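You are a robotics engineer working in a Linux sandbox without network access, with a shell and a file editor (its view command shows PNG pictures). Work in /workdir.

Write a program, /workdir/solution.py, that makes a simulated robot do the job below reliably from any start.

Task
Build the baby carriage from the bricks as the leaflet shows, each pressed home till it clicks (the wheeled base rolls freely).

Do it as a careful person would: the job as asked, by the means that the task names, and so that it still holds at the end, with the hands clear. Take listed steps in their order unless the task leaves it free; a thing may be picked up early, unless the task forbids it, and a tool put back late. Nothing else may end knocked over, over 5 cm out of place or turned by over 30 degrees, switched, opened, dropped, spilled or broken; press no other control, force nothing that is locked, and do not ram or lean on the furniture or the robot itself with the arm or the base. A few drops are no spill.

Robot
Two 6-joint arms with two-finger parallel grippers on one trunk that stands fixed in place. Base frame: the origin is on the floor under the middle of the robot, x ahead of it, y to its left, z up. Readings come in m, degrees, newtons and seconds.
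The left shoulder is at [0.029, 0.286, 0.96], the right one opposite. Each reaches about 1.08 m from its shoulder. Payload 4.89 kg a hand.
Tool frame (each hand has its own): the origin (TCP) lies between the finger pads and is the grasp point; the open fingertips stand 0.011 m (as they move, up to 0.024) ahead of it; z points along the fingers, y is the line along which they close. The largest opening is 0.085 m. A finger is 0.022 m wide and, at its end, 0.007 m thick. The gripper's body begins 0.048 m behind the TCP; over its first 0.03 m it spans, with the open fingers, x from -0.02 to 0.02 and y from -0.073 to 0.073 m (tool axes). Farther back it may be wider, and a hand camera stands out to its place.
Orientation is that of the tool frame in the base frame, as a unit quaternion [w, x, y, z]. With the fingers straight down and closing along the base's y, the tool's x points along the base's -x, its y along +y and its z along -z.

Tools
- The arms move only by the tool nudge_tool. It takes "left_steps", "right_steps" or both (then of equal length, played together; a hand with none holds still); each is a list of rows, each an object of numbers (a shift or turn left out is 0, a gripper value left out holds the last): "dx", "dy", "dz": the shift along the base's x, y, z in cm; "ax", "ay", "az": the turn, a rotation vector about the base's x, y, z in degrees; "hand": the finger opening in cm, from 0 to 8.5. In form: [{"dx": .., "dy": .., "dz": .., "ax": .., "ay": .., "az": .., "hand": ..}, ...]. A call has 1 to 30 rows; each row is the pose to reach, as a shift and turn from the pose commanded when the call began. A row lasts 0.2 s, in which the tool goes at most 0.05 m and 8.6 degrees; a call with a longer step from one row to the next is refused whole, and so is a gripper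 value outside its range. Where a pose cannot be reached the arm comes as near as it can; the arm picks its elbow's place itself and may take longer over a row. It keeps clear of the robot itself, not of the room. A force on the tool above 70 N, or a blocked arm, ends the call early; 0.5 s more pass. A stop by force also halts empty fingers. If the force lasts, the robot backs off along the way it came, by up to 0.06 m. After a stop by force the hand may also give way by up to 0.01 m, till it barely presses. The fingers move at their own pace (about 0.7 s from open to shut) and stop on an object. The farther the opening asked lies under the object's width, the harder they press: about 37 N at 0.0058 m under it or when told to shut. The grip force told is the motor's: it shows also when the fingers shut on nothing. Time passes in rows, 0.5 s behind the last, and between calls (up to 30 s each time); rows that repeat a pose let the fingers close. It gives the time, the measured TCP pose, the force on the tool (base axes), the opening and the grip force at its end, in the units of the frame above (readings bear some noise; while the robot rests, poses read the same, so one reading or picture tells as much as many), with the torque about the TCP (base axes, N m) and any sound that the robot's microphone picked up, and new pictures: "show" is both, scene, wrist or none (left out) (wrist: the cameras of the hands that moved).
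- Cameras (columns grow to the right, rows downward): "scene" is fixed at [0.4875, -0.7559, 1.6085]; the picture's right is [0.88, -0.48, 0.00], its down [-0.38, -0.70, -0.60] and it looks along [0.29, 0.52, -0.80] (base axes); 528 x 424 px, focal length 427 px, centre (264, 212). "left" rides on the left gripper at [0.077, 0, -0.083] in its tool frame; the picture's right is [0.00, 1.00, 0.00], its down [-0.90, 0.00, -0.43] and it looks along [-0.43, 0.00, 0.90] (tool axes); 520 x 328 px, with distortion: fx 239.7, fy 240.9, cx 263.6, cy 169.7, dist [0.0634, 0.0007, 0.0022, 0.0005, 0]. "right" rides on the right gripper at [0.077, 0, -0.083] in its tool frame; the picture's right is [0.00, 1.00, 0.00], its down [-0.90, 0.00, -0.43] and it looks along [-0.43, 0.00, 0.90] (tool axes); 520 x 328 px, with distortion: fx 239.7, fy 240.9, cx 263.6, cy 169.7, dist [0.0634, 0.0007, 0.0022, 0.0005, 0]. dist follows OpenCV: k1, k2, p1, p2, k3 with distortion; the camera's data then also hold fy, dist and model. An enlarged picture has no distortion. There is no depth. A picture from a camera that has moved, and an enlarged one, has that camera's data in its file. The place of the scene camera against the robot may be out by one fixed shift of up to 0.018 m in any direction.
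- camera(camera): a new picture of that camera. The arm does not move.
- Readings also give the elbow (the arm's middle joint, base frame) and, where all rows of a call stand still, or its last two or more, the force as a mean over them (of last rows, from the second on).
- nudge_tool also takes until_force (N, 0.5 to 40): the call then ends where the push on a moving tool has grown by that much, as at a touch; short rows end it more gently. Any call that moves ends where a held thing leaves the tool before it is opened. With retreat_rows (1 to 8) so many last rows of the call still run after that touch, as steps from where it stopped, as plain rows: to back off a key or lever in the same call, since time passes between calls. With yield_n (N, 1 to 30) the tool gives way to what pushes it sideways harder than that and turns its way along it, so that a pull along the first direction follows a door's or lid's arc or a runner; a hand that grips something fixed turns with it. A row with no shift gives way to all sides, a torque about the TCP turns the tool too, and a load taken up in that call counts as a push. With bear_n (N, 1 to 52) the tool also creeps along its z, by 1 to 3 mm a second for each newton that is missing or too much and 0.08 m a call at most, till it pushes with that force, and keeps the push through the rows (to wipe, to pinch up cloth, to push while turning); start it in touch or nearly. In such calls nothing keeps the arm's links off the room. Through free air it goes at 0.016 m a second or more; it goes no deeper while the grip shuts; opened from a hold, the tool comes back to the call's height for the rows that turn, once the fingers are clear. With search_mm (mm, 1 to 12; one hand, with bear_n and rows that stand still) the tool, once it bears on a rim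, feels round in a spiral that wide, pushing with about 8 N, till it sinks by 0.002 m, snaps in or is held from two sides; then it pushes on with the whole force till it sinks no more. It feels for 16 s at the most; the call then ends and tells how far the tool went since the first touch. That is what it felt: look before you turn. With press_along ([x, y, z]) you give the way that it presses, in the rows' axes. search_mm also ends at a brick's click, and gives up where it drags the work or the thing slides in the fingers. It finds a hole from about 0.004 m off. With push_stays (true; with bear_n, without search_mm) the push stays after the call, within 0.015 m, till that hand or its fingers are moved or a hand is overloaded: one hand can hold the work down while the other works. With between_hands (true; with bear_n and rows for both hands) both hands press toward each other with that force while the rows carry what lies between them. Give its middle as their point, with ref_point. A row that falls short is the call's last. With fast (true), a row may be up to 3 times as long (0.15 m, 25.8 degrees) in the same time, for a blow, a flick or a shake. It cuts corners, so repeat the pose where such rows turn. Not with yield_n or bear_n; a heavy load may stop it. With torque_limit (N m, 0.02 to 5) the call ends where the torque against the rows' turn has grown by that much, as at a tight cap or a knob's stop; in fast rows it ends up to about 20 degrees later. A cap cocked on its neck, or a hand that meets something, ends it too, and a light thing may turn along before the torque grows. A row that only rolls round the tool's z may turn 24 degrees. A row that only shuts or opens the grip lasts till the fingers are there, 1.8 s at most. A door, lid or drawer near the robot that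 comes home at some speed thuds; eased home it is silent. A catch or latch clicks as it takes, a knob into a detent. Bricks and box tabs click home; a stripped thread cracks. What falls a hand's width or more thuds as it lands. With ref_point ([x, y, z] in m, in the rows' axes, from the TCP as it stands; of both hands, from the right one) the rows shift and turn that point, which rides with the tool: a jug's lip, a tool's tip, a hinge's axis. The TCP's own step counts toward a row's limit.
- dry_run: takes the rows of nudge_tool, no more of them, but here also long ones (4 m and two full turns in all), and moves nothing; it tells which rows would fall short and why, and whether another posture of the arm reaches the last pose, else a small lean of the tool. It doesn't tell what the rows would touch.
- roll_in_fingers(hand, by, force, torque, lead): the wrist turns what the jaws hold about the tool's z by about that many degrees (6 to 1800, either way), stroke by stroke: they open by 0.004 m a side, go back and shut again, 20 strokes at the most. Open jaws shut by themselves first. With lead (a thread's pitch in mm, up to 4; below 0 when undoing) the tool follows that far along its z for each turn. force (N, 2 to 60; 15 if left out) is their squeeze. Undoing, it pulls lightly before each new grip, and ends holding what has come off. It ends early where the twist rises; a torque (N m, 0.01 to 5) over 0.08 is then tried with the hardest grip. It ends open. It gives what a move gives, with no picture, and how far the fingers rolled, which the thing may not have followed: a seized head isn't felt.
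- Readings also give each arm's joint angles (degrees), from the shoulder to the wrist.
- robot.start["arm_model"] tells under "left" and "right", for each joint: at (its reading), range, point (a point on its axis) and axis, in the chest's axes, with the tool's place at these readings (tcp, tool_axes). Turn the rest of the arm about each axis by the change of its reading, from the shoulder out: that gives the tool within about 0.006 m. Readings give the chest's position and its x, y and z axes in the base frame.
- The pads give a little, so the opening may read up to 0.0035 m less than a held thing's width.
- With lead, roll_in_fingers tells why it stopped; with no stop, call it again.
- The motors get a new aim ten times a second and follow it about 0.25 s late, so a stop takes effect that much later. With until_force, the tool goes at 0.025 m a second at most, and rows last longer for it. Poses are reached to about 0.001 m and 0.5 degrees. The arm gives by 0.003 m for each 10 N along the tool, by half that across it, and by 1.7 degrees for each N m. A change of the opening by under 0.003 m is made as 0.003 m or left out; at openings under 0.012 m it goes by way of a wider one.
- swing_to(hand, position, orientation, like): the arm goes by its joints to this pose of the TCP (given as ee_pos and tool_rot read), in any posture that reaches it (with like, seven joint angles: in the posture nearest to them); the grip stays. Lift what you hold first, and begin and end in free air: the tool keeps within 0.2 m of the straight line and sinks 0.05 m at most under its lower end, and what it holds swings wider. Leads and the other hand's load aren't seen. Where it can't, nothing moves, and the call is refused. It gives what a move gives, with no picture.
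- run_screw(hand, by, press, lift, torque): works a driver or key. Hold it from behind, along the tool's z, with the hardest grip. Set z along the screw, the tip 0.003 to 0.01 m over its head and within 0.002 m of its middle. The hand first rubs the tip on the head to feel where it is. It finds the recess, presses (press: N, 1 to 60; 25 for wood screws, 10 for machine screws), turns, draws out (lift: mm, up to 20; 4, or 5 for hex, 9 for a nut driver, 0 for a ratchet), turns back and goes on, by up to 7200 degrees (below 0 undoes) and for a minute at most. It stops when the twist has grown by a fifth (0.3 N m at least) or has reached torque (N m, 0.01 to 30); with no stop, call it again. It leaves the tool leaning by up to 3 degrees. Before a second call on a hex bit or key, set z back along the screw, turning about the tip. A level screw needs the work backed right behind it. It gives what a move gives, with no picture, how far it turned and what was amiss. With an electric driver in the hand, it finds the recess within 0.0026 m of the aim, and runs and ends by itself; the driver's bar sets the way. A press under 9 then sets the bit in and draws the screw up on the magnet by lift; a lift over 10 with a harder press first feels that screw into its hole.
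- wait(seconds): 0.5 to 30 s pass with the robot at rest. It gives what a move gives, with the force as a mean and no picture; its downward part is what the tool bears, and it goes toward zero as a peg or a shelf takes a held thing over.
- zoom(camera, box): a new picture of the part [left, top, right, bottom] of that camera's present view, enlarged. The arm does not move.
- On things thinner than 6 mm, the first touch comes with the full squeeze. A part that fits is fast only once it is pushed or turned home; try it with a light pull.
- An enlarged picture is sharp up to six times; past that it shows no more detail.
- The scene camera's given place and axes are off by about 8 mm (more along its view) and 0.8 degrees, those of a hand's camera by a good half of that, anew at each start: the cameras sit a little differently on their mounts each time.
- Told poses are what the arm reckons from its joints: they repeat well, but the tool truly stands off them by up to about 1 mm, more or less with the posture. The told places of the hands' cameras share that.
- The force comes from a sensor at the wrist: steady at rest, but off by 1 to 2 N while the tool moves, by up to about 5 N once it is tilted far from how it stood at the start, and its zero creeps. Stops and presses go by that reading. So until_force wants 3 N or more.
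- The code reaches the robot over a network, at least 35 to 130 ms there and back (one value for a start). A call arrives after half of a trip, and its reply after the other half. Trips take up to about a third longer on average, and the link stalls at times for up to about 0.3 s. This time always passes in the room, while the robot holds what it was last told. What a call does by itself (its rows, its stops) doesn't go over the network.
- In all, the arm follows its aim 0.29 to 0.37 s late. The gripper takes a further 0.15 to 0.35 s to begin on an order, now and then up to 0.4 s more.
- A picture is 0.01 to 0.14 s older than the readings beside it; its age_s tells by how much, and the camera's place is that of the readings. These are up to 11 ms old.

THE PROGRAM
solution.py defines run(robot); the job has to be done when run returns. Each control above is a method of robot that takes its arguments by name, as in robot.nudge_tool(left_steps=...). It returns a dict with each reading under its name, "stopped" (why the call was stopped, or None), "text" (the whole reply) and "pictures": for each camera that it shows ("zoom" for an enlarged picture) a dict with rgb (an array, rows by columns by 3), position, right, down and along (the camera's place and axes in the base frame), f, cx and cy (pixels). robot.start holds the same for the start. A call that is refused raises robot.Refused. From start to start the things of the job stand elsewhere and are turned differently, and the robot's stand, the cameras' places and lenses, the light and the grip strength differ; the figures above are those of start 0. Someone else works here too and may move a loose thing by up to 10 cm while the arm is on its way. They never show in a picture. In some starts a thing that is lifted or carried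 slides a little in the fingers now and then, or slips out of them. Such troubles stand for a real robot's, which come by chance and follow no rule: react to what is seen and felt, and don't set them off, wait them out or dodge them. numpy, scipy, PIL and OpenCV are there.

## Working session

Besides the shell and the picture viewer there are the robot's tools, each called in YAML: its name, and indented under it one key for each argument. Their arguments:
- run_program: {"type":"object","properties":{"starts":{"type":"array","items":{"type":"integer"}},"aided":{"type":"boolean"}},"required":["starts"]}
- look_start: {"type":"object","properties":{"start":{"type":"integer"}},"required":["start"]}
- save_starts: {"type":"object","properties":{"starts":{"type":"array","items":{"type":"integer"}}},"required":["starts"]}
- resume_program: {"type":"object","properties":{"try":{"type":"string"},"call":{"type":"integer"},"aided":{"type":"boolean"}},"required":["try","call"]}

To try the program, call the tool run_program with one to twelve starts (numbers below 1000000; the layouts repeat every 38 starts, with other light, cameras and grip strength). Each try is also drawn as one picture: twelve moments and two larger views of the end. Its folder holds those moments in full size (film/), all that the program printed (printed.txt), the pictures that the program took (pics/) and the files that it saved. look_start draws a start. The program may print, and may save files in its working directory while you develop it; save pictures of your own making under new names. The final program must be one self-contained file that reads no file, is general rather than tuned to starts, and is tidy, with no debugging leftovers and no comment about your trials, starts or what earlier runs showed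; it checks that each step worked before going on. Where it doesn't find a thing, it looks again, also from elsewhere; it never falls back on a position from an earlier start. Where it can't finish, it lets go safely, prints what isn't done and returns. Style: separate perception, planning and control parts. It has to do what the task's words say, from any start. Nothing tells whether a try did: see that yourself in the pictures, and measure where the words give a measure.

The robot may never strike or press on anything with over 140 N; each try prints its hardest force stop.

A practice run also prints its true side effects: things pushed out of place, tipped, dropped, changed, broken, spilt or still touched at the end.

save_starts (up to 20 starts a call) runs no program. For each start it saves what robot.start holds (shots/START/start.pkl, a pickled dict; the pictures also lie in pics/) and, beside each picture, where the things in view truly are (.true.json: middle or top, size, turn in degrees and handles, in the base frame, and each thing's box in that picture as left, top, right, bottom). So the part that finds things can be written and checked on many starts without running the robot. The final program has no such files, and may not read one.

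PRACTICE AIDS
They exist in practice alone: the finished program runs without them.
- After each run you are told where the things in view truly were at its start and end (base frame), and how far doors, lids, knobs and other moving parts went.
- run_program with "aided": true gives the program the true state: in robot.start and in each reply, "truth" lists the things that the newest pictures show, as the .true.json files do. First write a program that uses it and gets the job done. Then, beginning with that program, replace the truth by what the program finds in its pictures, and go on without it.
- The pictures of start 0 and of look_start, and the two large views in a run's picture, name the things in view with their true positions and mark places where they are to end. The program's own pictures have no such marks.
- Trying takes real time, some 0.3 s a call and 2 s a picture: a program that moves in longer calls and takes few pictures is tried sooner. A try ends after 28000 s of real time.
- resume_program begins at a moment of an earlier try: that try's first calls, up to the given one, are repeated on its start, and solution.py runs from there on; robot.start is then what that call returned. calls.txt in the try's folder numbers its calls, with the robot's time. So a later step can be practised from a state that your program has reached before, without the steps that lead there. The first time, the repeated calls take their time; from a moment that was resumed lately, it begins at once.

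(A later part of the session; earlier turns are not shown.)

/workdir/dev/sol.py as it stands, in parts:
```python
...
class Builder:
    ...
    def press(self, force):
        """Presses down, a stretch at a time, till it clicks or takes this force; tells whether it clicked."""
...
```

run_program:
  starts: [48,106,110,111,96,89,93,99]
  aided: true

```text
start 48: the program ran to its end; ended at 898 s after 567 calls; force stops 0; side effects: none; picture: runs/035_start48/film.png
truly, at the start (base frame, m): grey wheeled base middle [0.936, 0.0, 0.758], turned 78.0 degrees; red two-by-two brick middle [0.873, -0.452, 0.752], turned 91.0 degrees; red two-by-two brick middle [0.757, 0.002, 0.752], turned 16.0 degrees; orange round brick middle [0.802, 0.31, 0.752], turned 109.0 degrees; white two-by-six building plate middle [0.794, -0.079, 0.745], turned -136.0 degrees; blue two-by-four brick middle [0.682, 0.138, 0.752], turned 17.0 degrees; blue two-by-four brick middle [0.732, -0.382, 0.752], turned -125.0 degrees; light blue two-by-two brick middle [0.823, 0.064, 0.752], turned 85.0 degrees; yellow two-by-four brick middle [0.879, 0.132, 0.752], turned 169.0 degrees; light blue two-by-two brick middle [0.847, -0.365, 0.752], turned 123.0 degrees; pink two-by-two building plate middle [0.692, 0.337, 0.745], turned 37.0 degrees; red two-by-two brick middle [0.82, 0.209, 0.752], turned 36.0 degrees; light green two-by-four brick middle [0.7, 0.254, 0.752], turned 139.0 degrees; red two-by-two brick middle [0.677, -0.103, 0.752], turned -20.0 degrees; light green two-by-three brick middle [0.979, 0.33, 0.752], turned -171.0 degrees; light green two-by-two sloped brick middle [0.943, -0.196, 0.752], turned 12.0 degrees
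truly, at the end (base frame, m): grey wheeled base middle [0.76, 0.001, 0.758], turned 89.0 degrees; red two-by-two brick middle [0.76, 0.049, 0.784], turned 180.0 degrees; red two-by-two brick middle [0.76, -0.031, 0.848], turned -90.0 degrees; orange round brick middle [0.759, -0.063, 0.784], turned -1.0 degrees; white two-by-six building plate middle [0.76, 0.017, 0.797], turned 89.0 degrees; blue two-by-four brick middle [0.76, -0.015, 0.809], turned -91.0 degrees; blue two-by-four brick middle [0.76, 0.049, 0.809], turned -90.0 degrees; light blue two-by-two brick middle [0.76, -0.031, 0.829], turned 0.0 degrees; yellow two-by-four brick middle [0.76, 0.017, 0.829], turned -91.0 degrees; light blue two-by-two brick middle [0.761, 0.065, 0.829], turned 179.0 degrees; pink two-by-two building plate middle [0.76, 0.001, 0.842], turned -91.0 degrees; red two-by-two brick middle [0.76, -0.047, 0.867], turned -90.0 degrees; light green two-by-four brick middle [0.761, 0.049, 0.848], turned -90.0 degrees; red two-by-two brick middle [0.76, -0.015, 0.784], turned -91.0 degrees; light green two-by-three brick middle [0.76, 0.025, 0.867], turned -90.0 degrees; light green two-by-two sloped brick middle [0.761, 0.065, 0.867], turned 89.0 degrees

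start 106: the program ran to its end; ended at 963 s after 661 calls; force stops 0; side effects: none; picture: runs/035_start106/film.png
truly, at the start (base frame, m): grey wheeled base middle [0.788, -0.111, 0.758], turned 34.0 degrees; red two-by-two brick middle [0.627, -0.139, 0.752], turned 44.0 degrees; red two-by-two brick middle [0.7, -0.567, 0.752], turned 13.0 degrees; orange round brick middle [0.796, 0.132, 0.752], turned -38.0 degrees; white two-by-six building plate middle [0.776, -0.276, 0.745], turned -84.0 degrees; blue two-by-four brick middle [0.939, -0.081, 0.752], turned -30.0 degrees; blue two-by-four brick middle [0.94, -0.359, 0.752], turned -31.0 degrees; light blue two-by-two brick middle [0.648, 0.213, 0.752], turned 2.0 degrees; yellow two-by-four brick middle [0.848, -0.271, 0.752], turned 158.0 degrees; light blue two-by-two brick middle [0.764, -0.596, 0.752], turned 139.0 degrees; pink two-by-two building plate middle [0.721, 0.037, 0.745], turned 139.0 degrees; red two-by-two brick middle [0.898, 0.023, 0.752], turned 41.0 degrees; light green two-by-four brick middle [0.964, 0.138, 0.752], turned -99.0 degrees; red two-by-two brick middle [0.679, -0.334, 0.752], turned -141.0 degrees; light green two-by-three brick middle [0.869, 0.124, 0.752], turned 25.0 degrees; light green two-by-two sloped brick middle [0.811, -0.423, 0.752], turned 57.0 degrees
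truly, at the end (base frame, m): grey wheeled base middle [0.759, -0.059, 0.758], turned 44.0 degrees; red two-by-two brick middle [0.748, -0.07, 0.784], turned -45.0 degrees; red two-by-two brick middle [0.793, -0.026, 0.784], turned 44.0 degrees; orange round brick middle [0.713, -0.104, 0.784], turned -136.0 degrees; white two-by-six building plate middle [0.77, -0.048, 0.797], turned 44.0 degrees; blue two-by-four brick middle [0.793, -0.026, 0.809], turned 44.0 degrees; blue two-by-four brick middle [0.748, -0.07, 0.809], turned -136.0 degrees; light blue two-by-two brick middle [0.736, -0.082, 0.829], turned -136.0 degrees; yellow two-by-four brick middle [0.77, -0.048, 0.829], turned -135.0 degrees; light blue two-by-two brick middle [0.805, -0.014, 0.829], turned -135.0 degrees; pink two-by-two building plate middle [0.759, -0.059, 0.841], turned 44.0 degrees; red two-by-two brick middle [0.725, -0.093, 0.867], turned -136.0 degrees; light green two-by-four brick middle [0.793, -0.026, 0.848], turned 45.0 degrees; red two-by-two brick middle [0.736, -0.082, 0.848], turned 44.0 degrees; light green two-by-three brick middle [0.776, -0.043, 0.867], turned 45.0 degrees; light green two-by-two sloped brick middle [0.805, -0.015, 0.867], turned 45.0 degrees

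start 110: the program ran to its end; ended at 1208 s after 783 calls; force stops 0; side effects: none; picture: runs/035_start110/film.png
truly, at the start (base frame, m): grey wheeled base middle [0.935, -0.098, 0.758], turned -67.0 degrees; red two-by-two brick middle [0.95, -0.434, 0.752], turned 8.0 degrees; red two-by-two brick middle [0.808, -0.248, 0.752], turned 121.0 degrees; orange round brick middle [0.629, 0.079, 0.752], turned 138.0 degrees; white two-by-six building plate middle [0.758, -0.372, 0.745], turned 99.0 degrees; blue two-by-four brick middle [0.668, 0.321, 0.752], turned 142.0 degrees; blue two-by-four brick middle [0.795, -0.094, 0.752], turned 165.0 degrees; light blue two-by-two brick middle [0.719, -0.015, 0.752], turned -80.0 degrees; yellow two-by-four brick middle [0.92, 0.1, 0.752], turned 116.0 degrees; light blue two-by-two brick middle [0.702, -0.466, 0.752], turned 103.0 degrees; pink two-by-two building plate middle [0.727, 0.058, 0.745], turned -5.0 degrees; red two-by-two brick middle [0.798, 0.039, 0.752], turned 64.0 degrees; light green two-by-four brick middle [0.868, 0.251, 0.752], turned 27.0 degrees; red two-by-two brick middle [0.728, -0.179, 0.752], turned 111.0 degrees; light green two-by-three brick middle [0.627, 0.23, 0.752], turned -78.0 degrees; light green two-by-two sloped brick middle [0.836, -0.346, 0.752], turned -77.0 degrees
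truly, at the end (base frame, m): grey wheeled base middle [0.701, 0.12, 0.758], turned -44.0 degrees; red two-by-two brick middle [0.725, 0.098, 0.848], turned 46.0 degrees; orange round brick middle [0.747, 0.076, 0.784], turned 46.0 degrees; white two-by-six building plate middle [0.69, 0.132, 0.797], turned -44.0 degrees; blue two-by-four brick middle [0.667, 0.154, 0.809], turned -44.0 degrees; blue two-by-four brick middle [0.713, 0.109, 0.809], turned 136.0 degrees; light blue two-by-two brick middle [0.724, 0.098, 0.829], turned -134.0 degrees; yellow two-by-four brick middle [0.69, 0.132, 0.829], turned -44.0 degrees; light blue two-by-two brick middle [0.655, 0.165, 0.829], turned -134.0 degrees; pink two-by-two building plate middle [0.702, 0.121, 0.841], turned -44.0 degrees; red two-by-two brick middle [0.667, 0.154, 0.784], turned -134.0 degrees; light green two-by-four brick middle [0.667, 0.154, 0.848], turned 136.0 degrees; red two-by-two brick middle [0.713, 0.109, 0.784], turned 46.0 degrees; light green two-by-three brick middle [0.684, 0.137, 0.867], turned 136.0 degrees; light green two-by-two sloped brick middle [0.655, 0.165, 0.867], turned 136.0 degrees; black two-by-four brick middle [0.736, 0.087, 0.886], turned 46.0 degrees

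start 111: the program ran to its end; ended at 883 s after 604 calls; force stops 0; side effects: none; picture: runs/035_start111/film.png
truly, at the start (base frame, m): grey wheeled base middle [0.85, 0.053, 0.758], turned 146.0 degrees; red two-by-two brick middle [0.635, -0.326, 0.752], turned 113.0 degrees; red two-by-two brick middle [0.704, 0.069, 0.752], turned -83.0 degrees; orange round brick middle [0.706, 0.142, 0.752], turned -68.0 degrees; white two-by-six building plate middle [0.788, -0.189, 0.745], turned -83.0 degrees; blue two-by-four brick middle [0.986, 0.21, 0.752], turned -118.0 degrees; blue two-by-four brick middle [0.912, -0.316, 0.752], turned -126.0 degrees; light blue two-by-two brick middle [0.854, 0.195, 0.752], turned -46.0 degrees; yellow two-by-four brick middle [1.06, 0.225, 0.752], turned -122.0 degrees; light blue two-by-two brick middle [0.671, -0.102, 0.752], turned -7.0 degrees; pink two-by-two building plate middle [0.769, 0.519, 0.745], turned -121.0 degrees; red two-by-two brick middle [0.857, 0.392, 0.752], turned -167.0 degrees; light green two-by-four brick middle [0.709, 0.303, 0.752], turned -140.0 degrees; red two-by-two brick middle [0.814, -0.324, 0.752], turned -135.0 degrees; light green two-by-three brick middle [0.631, 0.039, 0.752], turned 0.0 degrees; light green two-by-two sloped brick middle [0.823, -0.075, 0.752], turned -172.0 degrees
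truly, at the end (base frame, m): grey wheeled base middle [0.758, -0.022, 0.758], turned 61.0 degrees; red two-by-two brick middle [0.743, -0.05, 0.848], turned -29.0 degrees; red two-by-two brick middle [0.781, 0.02, 0.784], turned -29.0 degrees; orange round brick middle [0.727, -0.078, 0.784], turned 151.0 degrees; white two-by-six building plate middle [0.766, -0.008, 0.797], turned -119.0 degrees; blue two-by-four brick middle [0.781, 0.02, 0.809], turned 61.0 degrees; blue two-by-four brick middle [0.75, -0.036, 0.809], turned 61.0 degrees; light blue two-by-two brick middle [0.789, 0.034, 0.829], turned 61.0 degrees; yellow two-by-four brick middle [0.766, -0.008, 0.829], turned 61.0 degrees; light blue two-by-two brick middle [0.743, -0.05, 0.829], turned 151.0 degrees; pink two-by-two building plate middle [0.758, -0.022, 0.842], turned 61.0 degrees; red two-by-two brick middle [0.75, -0.036, 0.784], turned 61.0 degrees; light green two-by-four brick middle [0.781, 0.02, 0.848], turned -119.0 degrees; red two-by-two brick middle [0.735, -0.064, 0.867], turned 151.0 degrees; light green two-by-three brick middle [0.77, -0.001, 0.867], turned 61.0 degrees; light green two-by-two sloped brick middle [0.789, 0.034, 0.867], turned 61.0 degrees

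start 96: the program ran to its end; ended at 831 s after 590 calls; force stops 0; side effects: none; picture: runs/035_start96/film.png
truly, at the start (base frame, m): grey wheeled base middle [0.783, 0.053, 0.758], turned -18.0 degrees; red two-by-two brick middle [0.75, -0.463, 0.752], turned 108.0 degrees; red two-by-two brick middle [0.629, 0.124, 0.752], turned 2.0 degrees; orange round brick middle [0.846, 0.375, 0.752], turned 106.0 degrees; white two-by-six building plate middle [0.727, -0.35, 0.745], turned -84.0 degrees; blue two-by-four brick middle [0.886, 0.495, 0.752], turned -168.0 degrees; blue two-by-four brick middle [0.86, -0.108, 0.752], turned -171.0 degrees; light blue two-by-two brick middle [0.962, 0.394, 0.752], turned -25.0 degrees; yellow two-by-four brick middle [0.84, 0.218, 0.752], turned -178.0 degrees; light blue two-by-two brick middle [0.671, -0.172, 0.752], turned -54.0 degrees; pink two-by-two building plate middle [0.816, 0.159, 0.745], turned 96.0 degrees; red two-by-two brick middle [0.891, 0.301, 0.752], turned -75.0 degrees; light green two-by-four brick middle [0.672, 0.293, 0.752], turned -82.0 degrees; red two-by-two brick middle [0.771, -0.136, 0.752], turned 12.0 degrees; light green two-by-three brick middle [0.81, 0.295, 0.752], turned 6.0 degrees; light green two-by-two sloped brick middle [0.729, -0.258, 0.752], turned -85.0 degrees
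truly, at the end (base frame, m): grey wheeled base middle [0.754, 0.06, 0.758], turned -60.0 degrees; red two-by-two brick middle [0.77, 0.033, 0.848], turned 31.0 degrees; red two-by-two brick middle [0.729, 0.101, 0.784], turned 120.0 degrees; orange round brick middle [0.786, 0.005, 0.784], turned 30.0 degrees; white two-by-six building plate middle [0.746, 0.074, 0.797], turned 120.0 degrees; blue two-by-four brick middle [0.762, 0.046, 0.809], turned 120.0 degrees; blue two-by-four brick middle [0.729, 0.101, 0.809], turned -59.0 degrees; light blue two-by-two brick middle [0.721, 0.115, 0.829], turned 120.0 degrees; yellow two-by-four brick middle [0.746, 0.074, 0.829], turned -60.0 degrees; light blue two-by-two brick middle [0.77, 0.033, 0.828], turned -150.0 degrees; pink two-by-two building plate middle [0.754, 0.06, 0.841], turned 30.0 degrees; red two-by-two brick middle [0.778, 0.019, 0.867], turned -150.0 degrees; light green two-by-four brick middle [0.729, 0.101, 0.848], turned 121.0 degrees; red two-by-two brick middle [0.762, 0.046, 0.784], turned -60.0 degrees; light green two-by-three brick middle [0.742, 0.081, 0.867], turned 121.0 degrees; light green two-by-two sloped brick middle [0.721, 0.115, 0.867], turned 121.0 degrees

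start 89: the program ran to its end; ended at 809 s after 504 calls; force stops 0; side effects: none; picture: runs/035_start89/film.png
truly, at the start (base frame, m): grey wheeled base middle [0.873, 0.053, 0.758], turned 76.0 degrees; red two-by-two brick middle [0.865, -0.13, 0.752], turned 121.0 degrees; red two-by-two brick middle [0.694, -0.391, 0.752], turned -164.0 degrees; orange round brick middle [0.683, 0.474, 0.752], turned -85.0 degrees; white two-by-six building plate middle [0.708, -0.134, 0.745], turned -11.0 degrees; blue two-by-four brick middle [0.615, 0.424, 0.752], turned -43.0 degrees; blue two-by-four brick middle [0.741, -0.248, 0.752], turned -42.0 degrees; light blue two-by-two brick middle [0.845, 0.509, 0.752], turned 101.0 degrees; yellow two-by-four brick middle [0.744, 0.19, 0.752], turned -34.0 degrees; light blue two-by-two brick middle [0.622, -0.242, 0.752], turned 72.0 degrees; pink two-by-two building plate middle [0.866, 0.265, 0.745], turned -151.0 degrees; red two-by-two brick middle [0.747, 0.264, 0.752], turned 84.0 degrees; light green two-by-four brick middle [0.704, 0.353, 0.752], turned 179.0 degrees; red two-by-two brick middle [0.842, -0.225, 0.752], turned 148.0 degrees; light green two-by-three brick middle [0.885, 0.344, 0.752], turned -45.0 degrees; light green two-by-two sloped brick middle [0.633, -0.411, 0.752], turned -98.0 degrees
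truly, at the end (base frame, m): grey wheeled base middle [0.761, 0.003, 0.758], turned 75.0 degrees; red two-by-two brick middle [0.749, -0.044, 0.867], turned -15.0 degrees; red two-by-two brick middle [0.773, 0.049, 0.784], turned -105.0 degrees; orange round brick middle [0.744, -0.059, 0.784], turned 165.0 degrees; white two-by-six building plate middle [0.765, 0.018, 0.797], turned 75.0 degrees; blue two-by-four brick middle [0.773, 0.049, 0.809], turned 75.0 degrees; blue two-by-four brick middle [0.757, -0.013, 0.809], turned -105.0 degrees; light blue two-by-two brick middle [0.753, -0.028, 0.829], turned -15.0 degrees; yellow two-by-four brick middle [0.765, 0.018, 0.829], turned 75.0 degrees; light blue two-by-two brick middle [0.778, 0.065, 0.829], turned 165.0 degrees; pink two-by-two building plate middle [0.761, 0.003, 0.841], turned 75.0 degrees; red two-by-two brick middle [0.756, -0.013, 0.784], turned -15.0 degrees; light green two-by-four brick middle [0.774, 0.049, 0.848], turned -105.0 degrees; red two-by-two brick middle [0.753, -0.028, 0.848], turned 75.0 degrees; light green two-by-three brick middle [0.767, 0.026, 0.867], turned 75.0 degrees; light green two-by-two sloped brick middle [0.778, 0.065, 0.867], turned 75.0 degrees

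start 93: the program ran to its end; ended at 1088 s after 740 calls; force stops 0; side effects: none; picture: runs/035_start93/film.png
truly, at the start (base frame, m): grey wheeled base middle [0.719, 0.12, 0.758], turned -4.0 degrees; red two-by-two brick middle [0.692, -0.237, 0.752], turned 129.0 degrees; red two-by-two brick middle [0.945, -0.085, 0.752], turned -151.0 degrees; orange round brick middle [0.606, 0.25, 0.752], turned -20.0 degrees; white two-by-six building plate middle [0.846, -0.115, 0.745], turned -10.0 degrees; blue two-by-four brick middle [0.976, 0.409, 0.752], turned -101.0 degrees; blue two-by-four brick middle [0.698, 0.005, 0.752], turned -115.0 degrees; light blue two-by-two brick middle [0.708, 0.312, 0.752], turned -55.0 degrees; yellow two-by-four brick middle [0.92, 0.016, 0.752], turned -109.0 degrees; light blue two-by-two brick middle [0.846, -0.026, 0.752], turned -128.0 degrees; pink two-by-two building plate middle [0.912, 0.29, 0.745], turned -62.0 degrees; red two-by-two brick middle [0.827, 0.263, 0.752], turned -93.0 degrees; light green two-by-four brick middle [0.673, 0.377, 0.752], turned -165.0 degrees; red two-by-two brick middle [0.683, -0.162, 0.752], turned 108.0 degrees; light green two-by-three brick middle [0.949, 0.132, 0.752], turned 146.0 degrees; light green two-by-two sloped brick middle [0.65, -0.332, 0.752], turned -7.0 degrees
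truly, at the end (base frame, m): grey wheeled base middle [0.733, 0.076, 0.758], turned -44.0 degrees; red two-by-two brick middle [0.757, 0.054, 0.848], turned 46.0 degrees; red two-by-two brick middle [0.768, 0.043, 0.867], turned 136.0 degrees; orange round brick middle [0.779, 0.031, 0.784], turned -44.0 degrees; white two-by-six building plate middle [0.722, 0.087, 0.797], turned 136.0 degrees; blue two-by-four brick middle [0.699, 0.109, 0.809], turned -44.0 degrees; blue two-by-four brick middle [0.745, 0.065, 0.809], turned 136.0 degrees; light blue two-by-two brick middle [0.757, 0.054, 0.828], turned -134.0 degrees; yellow two-by-four brick middle [0.722, 0.087, 0.829], turned -44.0 degrees; light blue two-by-two brick middle [0.687, 0.12, 0.829], turned -44.0 degrees; pink two-by-two building plate middle [0.733, 0.076, 0.841], turned -134.0 degrees; red two-by-two brick middle [0.745, 0.065, 0.784], turned -134.0 degrees; light green two-by-four brick middle [0.699, 0.109, 0.848], turned -44.0 degrees; red two-by-two brick middle [0.699, 0.109, 0.784], turned -134.0 degrees; light green two-by-three brick middle [0.716, 0.093, 0.867], turned -44.0 degrees; light green two-by-two sloped brick middle [0.687, 0.12, 0.867], turned 136.0 degrees

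start 99: the program ran to its end; ended at 826 s after 590 calls; force stops 0; side effects: none; picture: runs/035_start99/film.png
truly, at the start (base frame, m): grey wheeled base middle [0.915, -0.088, 0.758], turned 3.0 degrees; red two-by-two brick middle [0.875, 0.005, 0.752], turned -147.0 degrees; red two-by-two brick middle [0.667, 0.018, 0.752], turned 165.0 degrees; orange round brick middle [0.728, 0.043, 0.752], turned -42.0 degrees; white two-by-six building plate middle [0.885, -0.215, 0.745], turned 75.0 degrees; blue two-by-four brick middle [0.947, 0.127, 0.752], turned 0.0 degrees; blue two-by-four brick middle [0.774, -0.468, 0.752], turned -78.0 degrees; light blue two-by-two brick middle [0.66, 0.313, 0.752], turned 58.0 degrees; yellow two-by-four brick middle [0.819, 0.152, 0.752], turned -149.0 degrees; light blue two-by-two brick middle [0.718, -0.14, 0.752], turned 0.0 degrees; pink two-by-two building plate middle [0.925, 0.352, 0.745], turned 52.0 degrees; red two-by-two brick middle [0.733, 0.124, 0.752], turned -95.0 degrees; light green two-by-four brick middle [1.02, 0.209, 0.752], turned 1.0 degrees; red two-by-two brick middle [0.921, -0.39, 0.752], turned 32.0 degrees; light green two-by-three brick middle [0.79, 0.283, 0.752], turned -70.0 degrees; light green two-by-two sloped brick middle [0.79, -0.38, 0.752], turned 10.0 degrees
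truly, at the end (base frame, m): grey wheeled base middle [0.759, -0.063, 0.758], turned 60.0 degrees; red two-by-two brick middle [0.783, -0.021, 0.784], turned -120.0 degrees; orange round brick middle [0.727, -0.119, 0.784], turned -120.0 degrees; white two-by-six building plate middle [0.767, -0.049, 0.797], turned 60.0 degrees; blue two-by-four brick middle [0.783, -0.021, 0.809], turned 60.0 degrees; blue two-by-four brick middle [0.751, -0.077, 0.809], turned -120.0 degrees; light blue two-by-two brick middle [0.743, -0.091, 0.829], turned -30.0 degrees; yellow two-by-four brick middle [0.767, -0.049, 0.829], turned -120.0 degrees; light blue two-by-two brick middle [0.791, -0.008, 0.829], turned -30.0 degrees; pink two-by-two building plate middle [0.759, -0.063, 0.841], turned -30.0 degrees; red two-by-two brick middle [0.751, -0.077, 0.784], turned 150.0 degrees; light green two-by-four brick middle [0.783, -0.022, 0.848], turned 60.0 degrees; red two-by-two brick middle [0.743, -0.091, 0.848], turned -120.0 degrees; light green two-by-three brick middle [0.771, -0.042, 0.867], turned 60.0 degrees; light green two-by-two sloped brick middle [0.791, -0.008, 0.867], turned 60.0 degrees; black two-by-four brick middle [0.736, -0.105, 0.886], turned -29.0 degrees
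```

```bash
cd /workdir; for r in 035; do echo $r $(cat runs/${r}_*/log.txt 2>/dev/null | grep -c "press.*OK") $(cat runs/${r}_*/log.txt 2>/dev/null| grep -c "press.*FAIL"); done; grep -h "FAIL\|trouble\|built\|looking\|standing\|drawing\|shifting\|NOT\|thumb" runs/035_*/log.txt | cut -c1-170; grep -c "out of reach" runs/035*/moves.txt; grep -h "heard: .*\(pop\|thud\)" runs/035*/moves.txt | cut -c1-200
```

```text
035 136 4
  83.7 #65 v33 trouble: the camera could not be checked
 908.4 #627 v147 trouble: the black 2x4 brick is not in the fingers as it should be
 963.3 #661 v153 built 17 cpu 84 mem 316
 304.1 #196 v48   press r white 2x6 plate 34.0 FAIL [-0.23 -0.13  5.65  0.17 -0.19 -0.27] low [-0.49  0.1  -6.85] stop False
 307.3 #201 v51 trouble: the white 2x6 plate has slid in the fingers
 323.6 #208 v52 looking for: white 2x6 plate
 656.3 #419 v103   press r light blue 2x2 brick 23.6 FAIL [ 0.04  0.48  5.84 -0.08  0.25 -0.03] low [-0.53  0.5   3.74] stop False
 925.5 #609 v136 trouble: the green 2x2 slope met something on its way down
 995.6 #651 v143 trouble: the red 2x2 brick slipped out of the fingers
 997.6 #653 v144 looking for: red 2x2 brick
1013.5 #663 v149 standing up the red 2x2 brick
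1031.6 #670 v149 trouble: the red 2x2 brick slipped out of the fingers
1033.5 #672 v150 looking for: red 2x2 brick
1049.6 #682 v155 standing up the red 2x2 brick
1207.9 #783 v171 built 17 cpu 134 mem 322
 882.9 #604 v118 built 17 cpu 80 mem 324
 158.1 #88 v30 trouble: something new lies on the building site
 898.0 #567 v111 built 17 cpu 83 mem 323
 507.5 #311 v69 trouble: the fingers did not close on the pink 2x2 plate
 809.1 #504 v104 built 17 cpu 75 mem 323
 100.3 #57 v25 looking for: black 2x4 brick
 142.8 #74 v32 trouble: no way to shift the carriage
 248.8 #132 v58 looking for: black 2x4 brick
 371.7 #207 v77   press l red 2x2 brick 23.6 FAIL [-0.36 -0.23  5.86 -0.06 -0.13  0.16] low [-0.38 -0.04  3.86] stop False
 518.0 #321 v96 trouble: the blue 2x4 brick slipped out of the fingers
1024.7 #692 v155   press l green 2x3 slope 30.4 FAIL [ 0.    0.23  4.86 -0.19  0.13 -0.12] low [0.49 0.02 2.66] stop False
1087.7 #740 v165 built 17 cpu 122 mem 394
 831.4 #590 v114 built 17 cpu 76 mem 323
 826.4 #590 v113 built 17 cpu 76 mem 317
runs/035_start106/moves.txt:0
runs/035_start110/moves.txt:0
runs/035_start111/moves.txt:0
runs/035_start48/moves.txt:0
runs/035_start89/moves.txt:0
runs/035_start93/moves.txt:0
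runs/035_start96/moves.txt:0
runs/035_start99/moves.txt:0
 995.6 #651 r 19 [-18.56  50.01  10.86   0.     0.   -51.85]  [0.8232, -0.1045, 0.8811] F [0.4, 0.1, 0.2] w 0.0 28.4 ['heard: thud', 'stopped in row 13 (right hand): the held thing left the tool; the 
1082.2 #737 l 1 [0.   0.   0.   0.   0.   0.   4.16]  [0.7679, 0.0414, 0.9042] F [-0.1, -0.8, 0.1] w 0.0412 0.0 ['heard: pop']
```

```bash
cd /workdir && awk '$1>1000' runs/035_start93/moves.txt | cut -c1-200; grep -n "pop" runs/02[3-9]*/moves.txt runs/03*/moves.txt | cut -c1-210
```

```text
1000.1 #665 l 1 [ 0.  0. -0.  0.  0.  0.]  [0.7066, 0.0997, 0.9113] F [0.5, -0.9, 0.2] w 0.0316 40.8 
1001.0 #666 l 1 [-0.01  0.    0.    0.07 -0.01  0.08]  [0.7066, 0.0997, 0.9113] F [0.3, -0.8, 0.4] w 0.0316 41.4 
1001.9 #667 l 1 [ 0.    0.03  0.01  0.   -0.   -0.  ]  [0.7063, 0.1007, 0.9113] F [0.1, -0.8, 0.4] w 0.0316 40.9 
1002.8 #668 l 1 [ 0.02 -0.02  0.01  0.    0.    0.  ]  [0.7062, 0.1007, 0.9111] F [0.2, -0.7, 0.1] w 0.0316 40.9 
1003.6 #669 l 1 [ 0.02 -0.02  0.02  0.    0.    0.  ]  [0.7067, 0.0997, 0.9122] F [0.4, -0.7, 0.2] w 0.0316 40.5 
1004.5 #670 l 1 [-0.    0.03 -0.04 -0.   -0.   -0.  ]  [0.7075, 0.1004, 0.911] F [0.2, -0.6, -0.3] w 0.0316 41.3 
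1005.8 #672 l 1 [0. 0. 0. 0. 0. 0.]  [0.7075, 0.1004, 0.9111] F [0.2, -0.4, -0.8] w 0.0316 40.8 
1006.6 #673 l 1 [-0.04  0.    0.   -0.03 -0.01 -0.07]  [0.7063, 0.1007, 0.9113] F [0.8, -0.9, 0.4] w 0.0316 41.2 
1007.5 #674 l 1 [ 0.02 -0.01  0.01  0.    0.    0.  ]  [0.7062, 0.1007, 0.9111] F [0.7, -1.0, 0.4] w 0.0316 40.5 
1008.4 #675 l 1 [ 0.03 -0.01  0.02 -0.   -0.   -0.  ]  [0.7075, 0.1003, 0.9118] F [0.4, -0.9, 0.7] w 0.0316 40.8 
1009.3 #676 l 1 [-0.04  0.01 -0.02 -0.   -0.   -0.  ]  [0.7075, 0.1003, 0.9119] F [0.4, -1.2, 0.6] w 0.0316 41.1 
1010.1 #677 l 1 [-0.04  0.01 -0.02  0.    0.    0.  ]  [0.7064, 0.1009, 0.911] F [0.8, -0.7, 0.1] w 0.0316 40.7 
1011.4 #679 l 1 [ 0.    0.   -0.02  0.    0.    0.  ]  [0.7065, 0.1008, 0.911] F [0.6, -0.8, 0.3] w 0.0316 40.9 
1012.3 #680 l 1 [ 0.05 -0.    0.    0.05  0.01  0.04]  [0.7065, 0.1008, 0.911] F [0.5, -0.5, 0.2] w 0.0316 40.4 
1013.2 #681 l 1 [ 0.03 -0.01  0.01 -0.    0.    0.  ]  [0.7077, 0.1005, 0.911] F [0.2, -1.1, 0.3] w 0.0316 40.8 
1014.0 #682 l 1 [-0.03  0.    0.01  0.    0.    0.  ]  [0.7076, 0.1005, 0.9112] F [0.3, -1.2, 0.6] w 0.0316 40.8 
1014.9 #683 l 1 [-0.03  0.    0.    0.    0.    0.  ]  [0.7064, 0.1004, 0.9113] F [-0.1, -1.6, 0.3] w 0.0316 40.8 
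1016.0 #684 l 1 [ 0.03  0.   -0.    0.    0.    0.  ]  [0.7064, 0.1005, 0.9112] F [-0.2, -1.3, -0.1] w 0.0316 40.9 
1017.3 #686 l 1 [0.   0.   0.01 0.   0.   0.  ]  [0.7064, 0.1006, 0.9112] F [-0.2, -1.7, 0.2] w 0.0316 40.6 
1018.2 #687 l 1 [-0.02 -0.03  0.    0.02  0.02  0.02]  [0.7067, 0.1, 0.911] F [0.1, -1.3, -0.1] w 0.0316 40.2 
1020.0 #688 l 6 [ 0.  0. -1.  0.  0.  0.]  [0.707, 0.0998, 0.9092] F [-0.5, -1.8, 14.5] w 0.0316 40.7 
1021.3 #689 l 3 [ 0.   0.  -0.4  0.   0.   0. ]  [0.7073, 0.0995, 0.9091] F [-1.1, -2.0, 24.0] w 0.0316 40.7 
1022.6 #690 l 3 [ 0.   0.  -0.4  0.   0.   0. ]  [0.7081, 0.0986, 0.909] F [-1.1, -2.0, 29.8] w 0.0316 40.6 
1023.9 #691 l 3 [ 0.   0.  -0.4  0.   0.   0. ]  [0.7085, 0.0982, 0.9088] F [-2.0, -3.3, 36.7] w 0.0316 41.0 
1024.7 #692 l 1 [0.   0.   1.93 0.   0.   0.  ]  [0.7065, 0.1005, 0.9088] F [0.9, -1.3, -0.5] w 0.0316 40.8 
1026.0 #694 l 1 [0.  0.  0.4 0.  0.  0. ]  [0.7067, 0.1007, 0.9128] F [-0.5, -0.8, -0.6] w 0.0316 40.6 
1028.1 #696 l 5 [-2.52  2.37  2.55 -0.4   0.2   0.55]  [0.6811, 0.1237, 0.9379] F [0.3, -0.8, -0.5] w 0.0316 40.7 
1030.7 #698 l 2 [ 2.47 -2.29  0.   -0.14 -1.01 -0.34]  [0.706, 0.1011, 0.9385] F [-0.1, -0.9, 0.2] w 0.0316 40.8 
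1032.4 #699 l 1 [ 0.    0.   -2.62  0.    0.    0.  ] {'until_force': 5.0} [0.7061, 0.1012, 0.9119] F [-0.6, -0.6, 0.5] w 0.0316 40.8 
1033.7 #701 l 1 [ 0.    0.   -0.09  0.    0.    0.  ]  [0.7063, 0.1013, 0.911] F [-0.3, -0.7, 0.2] w 0.0316 40.4 
1034.5 #702 l 1 [ 0.   -0.05  0.    0.2   0.18  0.03]  [0.7063, 0.1013, 0.911] F [-0.3, -1.0, 0.1] w 0.0316 41.0 
1035.5 #703 l 1 [-0.   -0.04  0.01  0.    0.    0.  ]  [0.7059, 0.0999, 0.911] F [0.1, -0.2, -0.6] w 0.0316 40.5 
1036.3 #704 l 1 [0.02 0.03 0.01 0.   0.   0.  ]  [0.7068, 0.1002, 0.912] F [-0.3, -0.1, -0.3] w 0.0316 40.7 
1037.2 #705 l 1 [-0.03  0.02 -0.04  0.    0.    0.  ]  [0.7055, 0.101, 0.911] F [-1.0, -0.5, -0.2] w 0.0316 40.9 
1038.1 #706 l 1 [ 0.04 -0.02  0.01  0.    0.    0.  ]  [0.7068, 0.1004, 0.9108] F [-0.8, -1.1, 0.1] w 0.0316 40.3 
1039.3 #708 l 1 [ 0.  0. -0.  0.  0.  0.]  [0.7067, 0.1004, 0.9109] F [-0.9, -1.2, 0.3] w 0.0316 40.7 
1040.2 #709 l 1 [-0.01  0.02  0.   -0.01  0.03 -0.06]  [0.7067, 0.1004, 0.9108] F [-1.0, -1.3, 0.2] w 0.0316 40.9 
1042.1 #710 l 6 [ 0.  0. -1.  0.  0.  0.]  [0.7076, 0.0998, 0.9088] F [-1.0, -2.1, 16.1] w 0.0316 41.0 
1043.4 #711 l 3 [ 0.   0.  -0.4  0.   0.   0. ]  [0.7072, 0.0996, 0.9046] F [1.0, -1.1, 15.4] w 0.0316 40.8 ['heard: click']
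1044.3 #712 l 1 [0.   0.   0.74 0.   0.   0.  ]  [0.7064, 0.1007, 0.9048] F [0.5, -1.0, 0.4] w 0.0316 41.6 
1045.8 #713 l 1 [0.   0.   0.   0.   0.   0.   4.16]  [0.7065, 0.1006, 0.9047] F [0.3, -0.9, 0.3] w 0.0412 0.2 
1046.9 #714 l 2 [0.  0.  3.5 0.  0.  0. ]  [0.7069, 0.1005, 0.9395] F [-0.4, -0.9, -0.7] w 0.0412 0.0 
1052.3 #716 l 22 [  -0.62   13.78   -6.23    1.02    0.36 -147.95    8.5 ]  [0.7, 0.2382, 0.8771] F [0.0, -1.3, 0.2] w 0.0851 0.2 
1053.8 #717 l 4 [ 0.    0.   -3.18  0.   -0.   -0.    8.5 ]  [0.7004, 0.2381, 0.8453] F [0.1, -0.7, -0.4] w 0.0851 0.0 
1055.6 #719 l 1 [0.   0.   0.   0.   0.   0.   4.55]  [0.7002, 0.2381, 0.8452] F [-0.1, -0.7, -0.3] w 0.0451 0.0 
1056.7 #720 l 2 [ 0.07 -0.   -4.    0.   -0.   -0.14]  [0.7007, 0.2385, 0.8055] F [-0.2, -0.5, 0.4] w 0.0451 0.1 
1058.8 #721 l 2 [ 0.   0.  -3.5  0.   0.   0. ] {'until_force': 6.0} [0.7009, 0.2385, 0.7702] F [-0.1, -0.4, 0.2] w 0.0451 0.1 
1060.7 #722 l 1 [0. 0. 0. 0. 0. 0. 0.]  [0.7008, 0.2384, 0.7702] F [-0.2, -0.4, 0.3] w 0.0316 40.7 
1061.6 #723 l 1 [0. 0. 0. 0. 0. 0. 0.]  [0.7008, 0.2384, 0.7702] F [-0.2, -0.5, 0.4] w 0.0316 41.1 
1062.6 #724 l 2 [ 0.  0.  4. -0. -0. -0.]  [0.7005, 0.2382, 0.81] F [-0.1, -0.3, -0.3] w 0.0316 40.6 
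1067.2 #725 l 19 [  9.25 -17.1   12.78  -0.     0.    58.48]  [0.7936, 0.0674, 0.9386] F [-0.6, -0.4, 0.2] w 0.0316 40.6 
1070.4 #727 l 2 [-2.56 -2.69  0.   -0.36  0.03 -0.47]  [0.7676, 0.041, 0.9384] F [-0.2, -1.1, -0.7] w 0.0316 40.8 
1072.1 #728 l 1 [ 0.    0.   -2.55  0.   -0.    0.  ] {'until_force': 5.0} [0.7679, 0.0409, 0.9122] F [0.3, -1.3, -0.3] w 0.0316 41.3 
1073.4 #730 l 1 [ 0.    0.   -0.19  0.    0.   -0.  ]  [0.7679, 0.0409, 0.9106] F [-0.1, -1.2, 0.3] w 0.0316 40.7 
1074.3 #731 l 1 [-0.01  0.06  0.   -0.17  0.04 -0.06]  [0.7679, 0.041, 0.9104] F [-0.2, -1.7, 0.2] w 0.0316 40.6 
1076.2 #732 l 6 [ 0.  0. -1.  0. -0. -0.]  [0.7683, 0.0411, 0.9058] F [0.9, -0.2, 8.7] w 0.0316 40.4 
1077.5 #733 l 3 [ 0.   0.  -0.4  0.  -0.  -0. ]  [0.7684, 0.041, 0.9048] F [0.9, 0.0, 13.9] w 0.0316 40.7 
1078.8 #734 l 3 [ 0.   0.  -0.4  0.  -0.   0. ]  [0.7689, 0.0404, 0.9045] F [0.1, -0.4, 21.2] w 0.0316 40.8 
1080.0 #735 l 3 [ 0.   0.  -0.4  0.  -0.   0. ]  [0.7688, 0.0406, 0.9044] F [-0.5, -1.1, 28.2] w 0.0316 40.6 
1080.9 #736 l 1 [ 0.    0.    1.55  0.   -0.    0.  ]  [0.768, 0.0413, 0.9047] F [0.8, -0.3, 0.8] w 0.0316 40.7 ['heard: click']
1082.2 #737 l 1 [0.   0.   0.   0.   0.   0.   4.16]  [0.7679, 0.0414, 0.9042] F [-0.1, -0.8, 0.1] w 0.0412 0.0 ['heard: pop']
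1083.3 #738 l 2 [ 0.   0.   3.5  0.  -0.   0. ]  [0.7675, 0.0412, 0.9397] F [-0.2, -0.7, -0.1] w 0.0412 0.1 
1087.7 #740 l 17 [-14.79  45.91   6.06   0.47  -0.28 -45.85]  [0.6196, 0.5005, 0.9998] F [0.5, -0.8, -0.1] w 0.0412 0.0 
runs/027_start104/moves.txt:415: 876.8 #534 r 1 [0.   0.   0.   0.   0.   0.   4.17]  [0.7441, -0.0506, 0.8893] F [0.0, 0.1, -0.6] w 0.0425 0.0 ['heard: pop']
runs/032_start125/moves.txt:142: 298.2 #197 r 6 [ 0.  0. -1.  0.  0.  0.]  [0.7289, 0.0544, 0.8184] F [-1.4, 0.1, 14.4] w 0.0316 21.7 ['heard: pop, click']
runs/035_start93/moves.txt:572:1082.2 #737 l 1 [0.   0.   0.   0.   0.   0.   4.16]  [0.7679, 0.0414, 0.9042] F [-0.1, -0.8, 0.1] w 0.0412 0.0 ['heard: pop']
```

```bash
cd /workdir && cat runs/035_start93/log.txt | cut -c1-190; cat dev/ends.py; python3 dev/ends.py 035
```

```text
 100.3 #57 v25 looking for: black 2x4 brick
 115.8 #66 v29    stray black 2x4 brick 4 at [1003.24  673.36  750.06] fit [935.68 622.33 810.24] lean 76 low 42.3 score 0.01
 131.2 #71 v31    stray black 2x4 brick 2 at [1141.27 -713.69  750.06] fit [1141.77 -762.12  781.76] lean 156 low 17.0 score 0.15
 142.8 #74 v32 trouble: no way to shift the carriage
 248.8 #132 v58 looking for: black 2x4 brick
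 264.8 #141 v62    stray black 2x4 brick 4 at [1001.8   671.51  750.2 ] fit [936.64 640.   804.36] lean 104 low 35.6 score -0.03
 286.9 #152 v67    stray black 2x4 brick 5 at [704.74 236.39 750.2 ] fit [701.08 238.11 750.08] lean 0 low 0.1 score 0.22
 298.3 #154 v68 moving the wheeled base
 345.3 #186 v73   press l orange round brick 23.6 OK [ 0.05  0.13  5.37 -0.01  0.02  0.05] low [-0.06 -0.26 -0.43] stop False
 371.7 #207 v77   press l red 2x2 brick 23.6 FAIL [-0.36 -0.23  5.86 -0.06 -0.13  0.16] low [-0.38 -0.04  3.86] stop False
 371.7 #208 v78      offset [ 0.   -0.21  3.9  -0.11 -0.2   0.18] held [-0.04 -1.03 -0.94]
 374.8 #210 v78   press l red 2x2 brick 40.0 OK [ 0.   -0.21  3.9  -0.11 -0.2   0.18] low [-0.54 -0.41  0.3 ] stop False
 406.9 #232 v82   press r red 2x2 brick 23.6 OK [ 0.29 -0.23  5.58  0.27 -0.01  0.29] low [-0.06  0.22 -0.31] stop False
 467.3 #287 v90   press r white 2x6 plate 34.0 OK [ 0.29 -0.64  5.61 -0.42  0.22  0.4 ] low [ 0.24  0.17 -0.29] stop False
 495.8 #308 v94   press r blue 2x4 brick 30.4 OK [-0.07  0.21  5.06  0.25 -0.    0.56] low [-0.62 -0.07 -0.34] stop False
 498.0 #311 v95 moving the blue 2x4 brick
 518.0 #321 v96 trouble: the blue 2x4 brick slipped out of the fingers
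 547.4 #343 v100   press l blue 2x4 brick 30.4 OK [ 0.38  0.2   5.17  0.15 -0.09  0.1 ] low [-0.61  0.51 -0.55] stop False
 550.0 #346 v101 moving the yellow 2x4 brick
 627.5 #404 v109   press r yellow 2x4 brick 34.0 OK [ 0.21  0.18  5.45  0.3  -0.19  0.41] low [0.42 0.35 0.04] stop False
 664.7 #429 v113   press l light blue 2x2 brick 23.6 OK [-0.36  0.3   4.76  0.06 -0.13  0.08] low [-0.26  0.04 -0.44] stop False
 707.1 #460 v118   press r light blue 2x2 brick 23.6 OK [ 0.33  0.17  4.88 -0.25 -0.4   0.16] low [-0.16  0.34  0.35] stop False
 739.3 #481 v122   press l pink 2x2 plate 23.6 OK [-0.06  0.24  5.29  0.03  0.02 -0.24] low [ 0.27  0.32 -0.31] stop False
 774.6 #507 v126   press r red 2x2 brick 23.6 OK [-0.34  0.04  5.41  0.37  0.09  0.52] low [-0.79 -0.03 -0.59] stop False
 810.2 #531 v130   press l green 2x4 brick 34.0 OK [ 0.22 -0.18  5.2  -0.26  0.17 -0.06] low [ 0.1  -0.54 -0.61] stop False
 812.5 #534 v131 moving the green 2x3 brick
 874.7 #579 v137   press l green 2x3 brick 23.6 OK [-0.45  0.02  5.2   0.14 -0.37 -0.24] low [0.11 0.34 0.09] stop False
 910.7 #602 v141   press r green 2x2 slope 23.6 OK [ 0.17  0.25  4.9   0.37 -0.05  0.07] low [ 0.63 -0.18 -1.41] stop False
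 913.1 #605 v142 moving the red 2x2 brick
 959.9 #639 v147   press r red 2x2 brick 22.0 OK [-0.44  0.14  5.82  0.35  0.1   0.11] low [ 0.08  0.1  -0.66] stop False
1024.7 #692 v155   press l green 2x3 slope 30.4 FAIL [ 0.    0.23  4.86 -0.19  0.13 -0.12] low [0.49 0.02 2.66] stop False
1024.7 #693 v156      offset [-0.44  0.22  3.4  -0.03 -0.54 -0.12] held [ 2.22 -0.77 -0.63]
1026.0 #695 v157      offset [ 0.27 -0.07  7.02  0.06 -0.55 -0.31] held [ 2.25 -0.9  -0.63]
1044.3 #712 v160   press l green 2x3 slope 31.9 OK [-0.46 -0.11  4.99 -0.3   0.46  0.21] low [ 0.02 -0.08 -1.01] stop False
1080.9 #736 v164   press l black 2x4 brick 23.6 OK [-0.04  0.06  4.9   0.23 -0.05  0.21] low [-0.45 -0.11 -0.8 ] stop False
1087.7 #740 v165 built 17 cpu 122 mem 394
import cv2,glob,sys,numpy as np
ims=[]
for d in sorted(glob.glob(f'/workdir/runs/{sys.argv[1]}_*'),key=lambda d:int(d.split('start')[-1])):
    f=sorted(glob.glob(d+'/pics/*_zoom.png'),key=lambda f:int(f.split('/')[-1].split('_')[0]))[-1]
    im=cv2.resize(cv2.imread(f),(480,303),interpolation=cv2.INTER_AREA)
    cv2.putText(im,d.split('start')[-1],(5,25),0,0.8,(255,0,255),2); ims.append(im)
while len(ims)%3: ims.append(ims[0]*0)
cv2.imwrite('/workdir/dev/v.png',np.vstack([np.hstack(ims[i:i+3]) for i in range(0,len(ims),3)]))
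```

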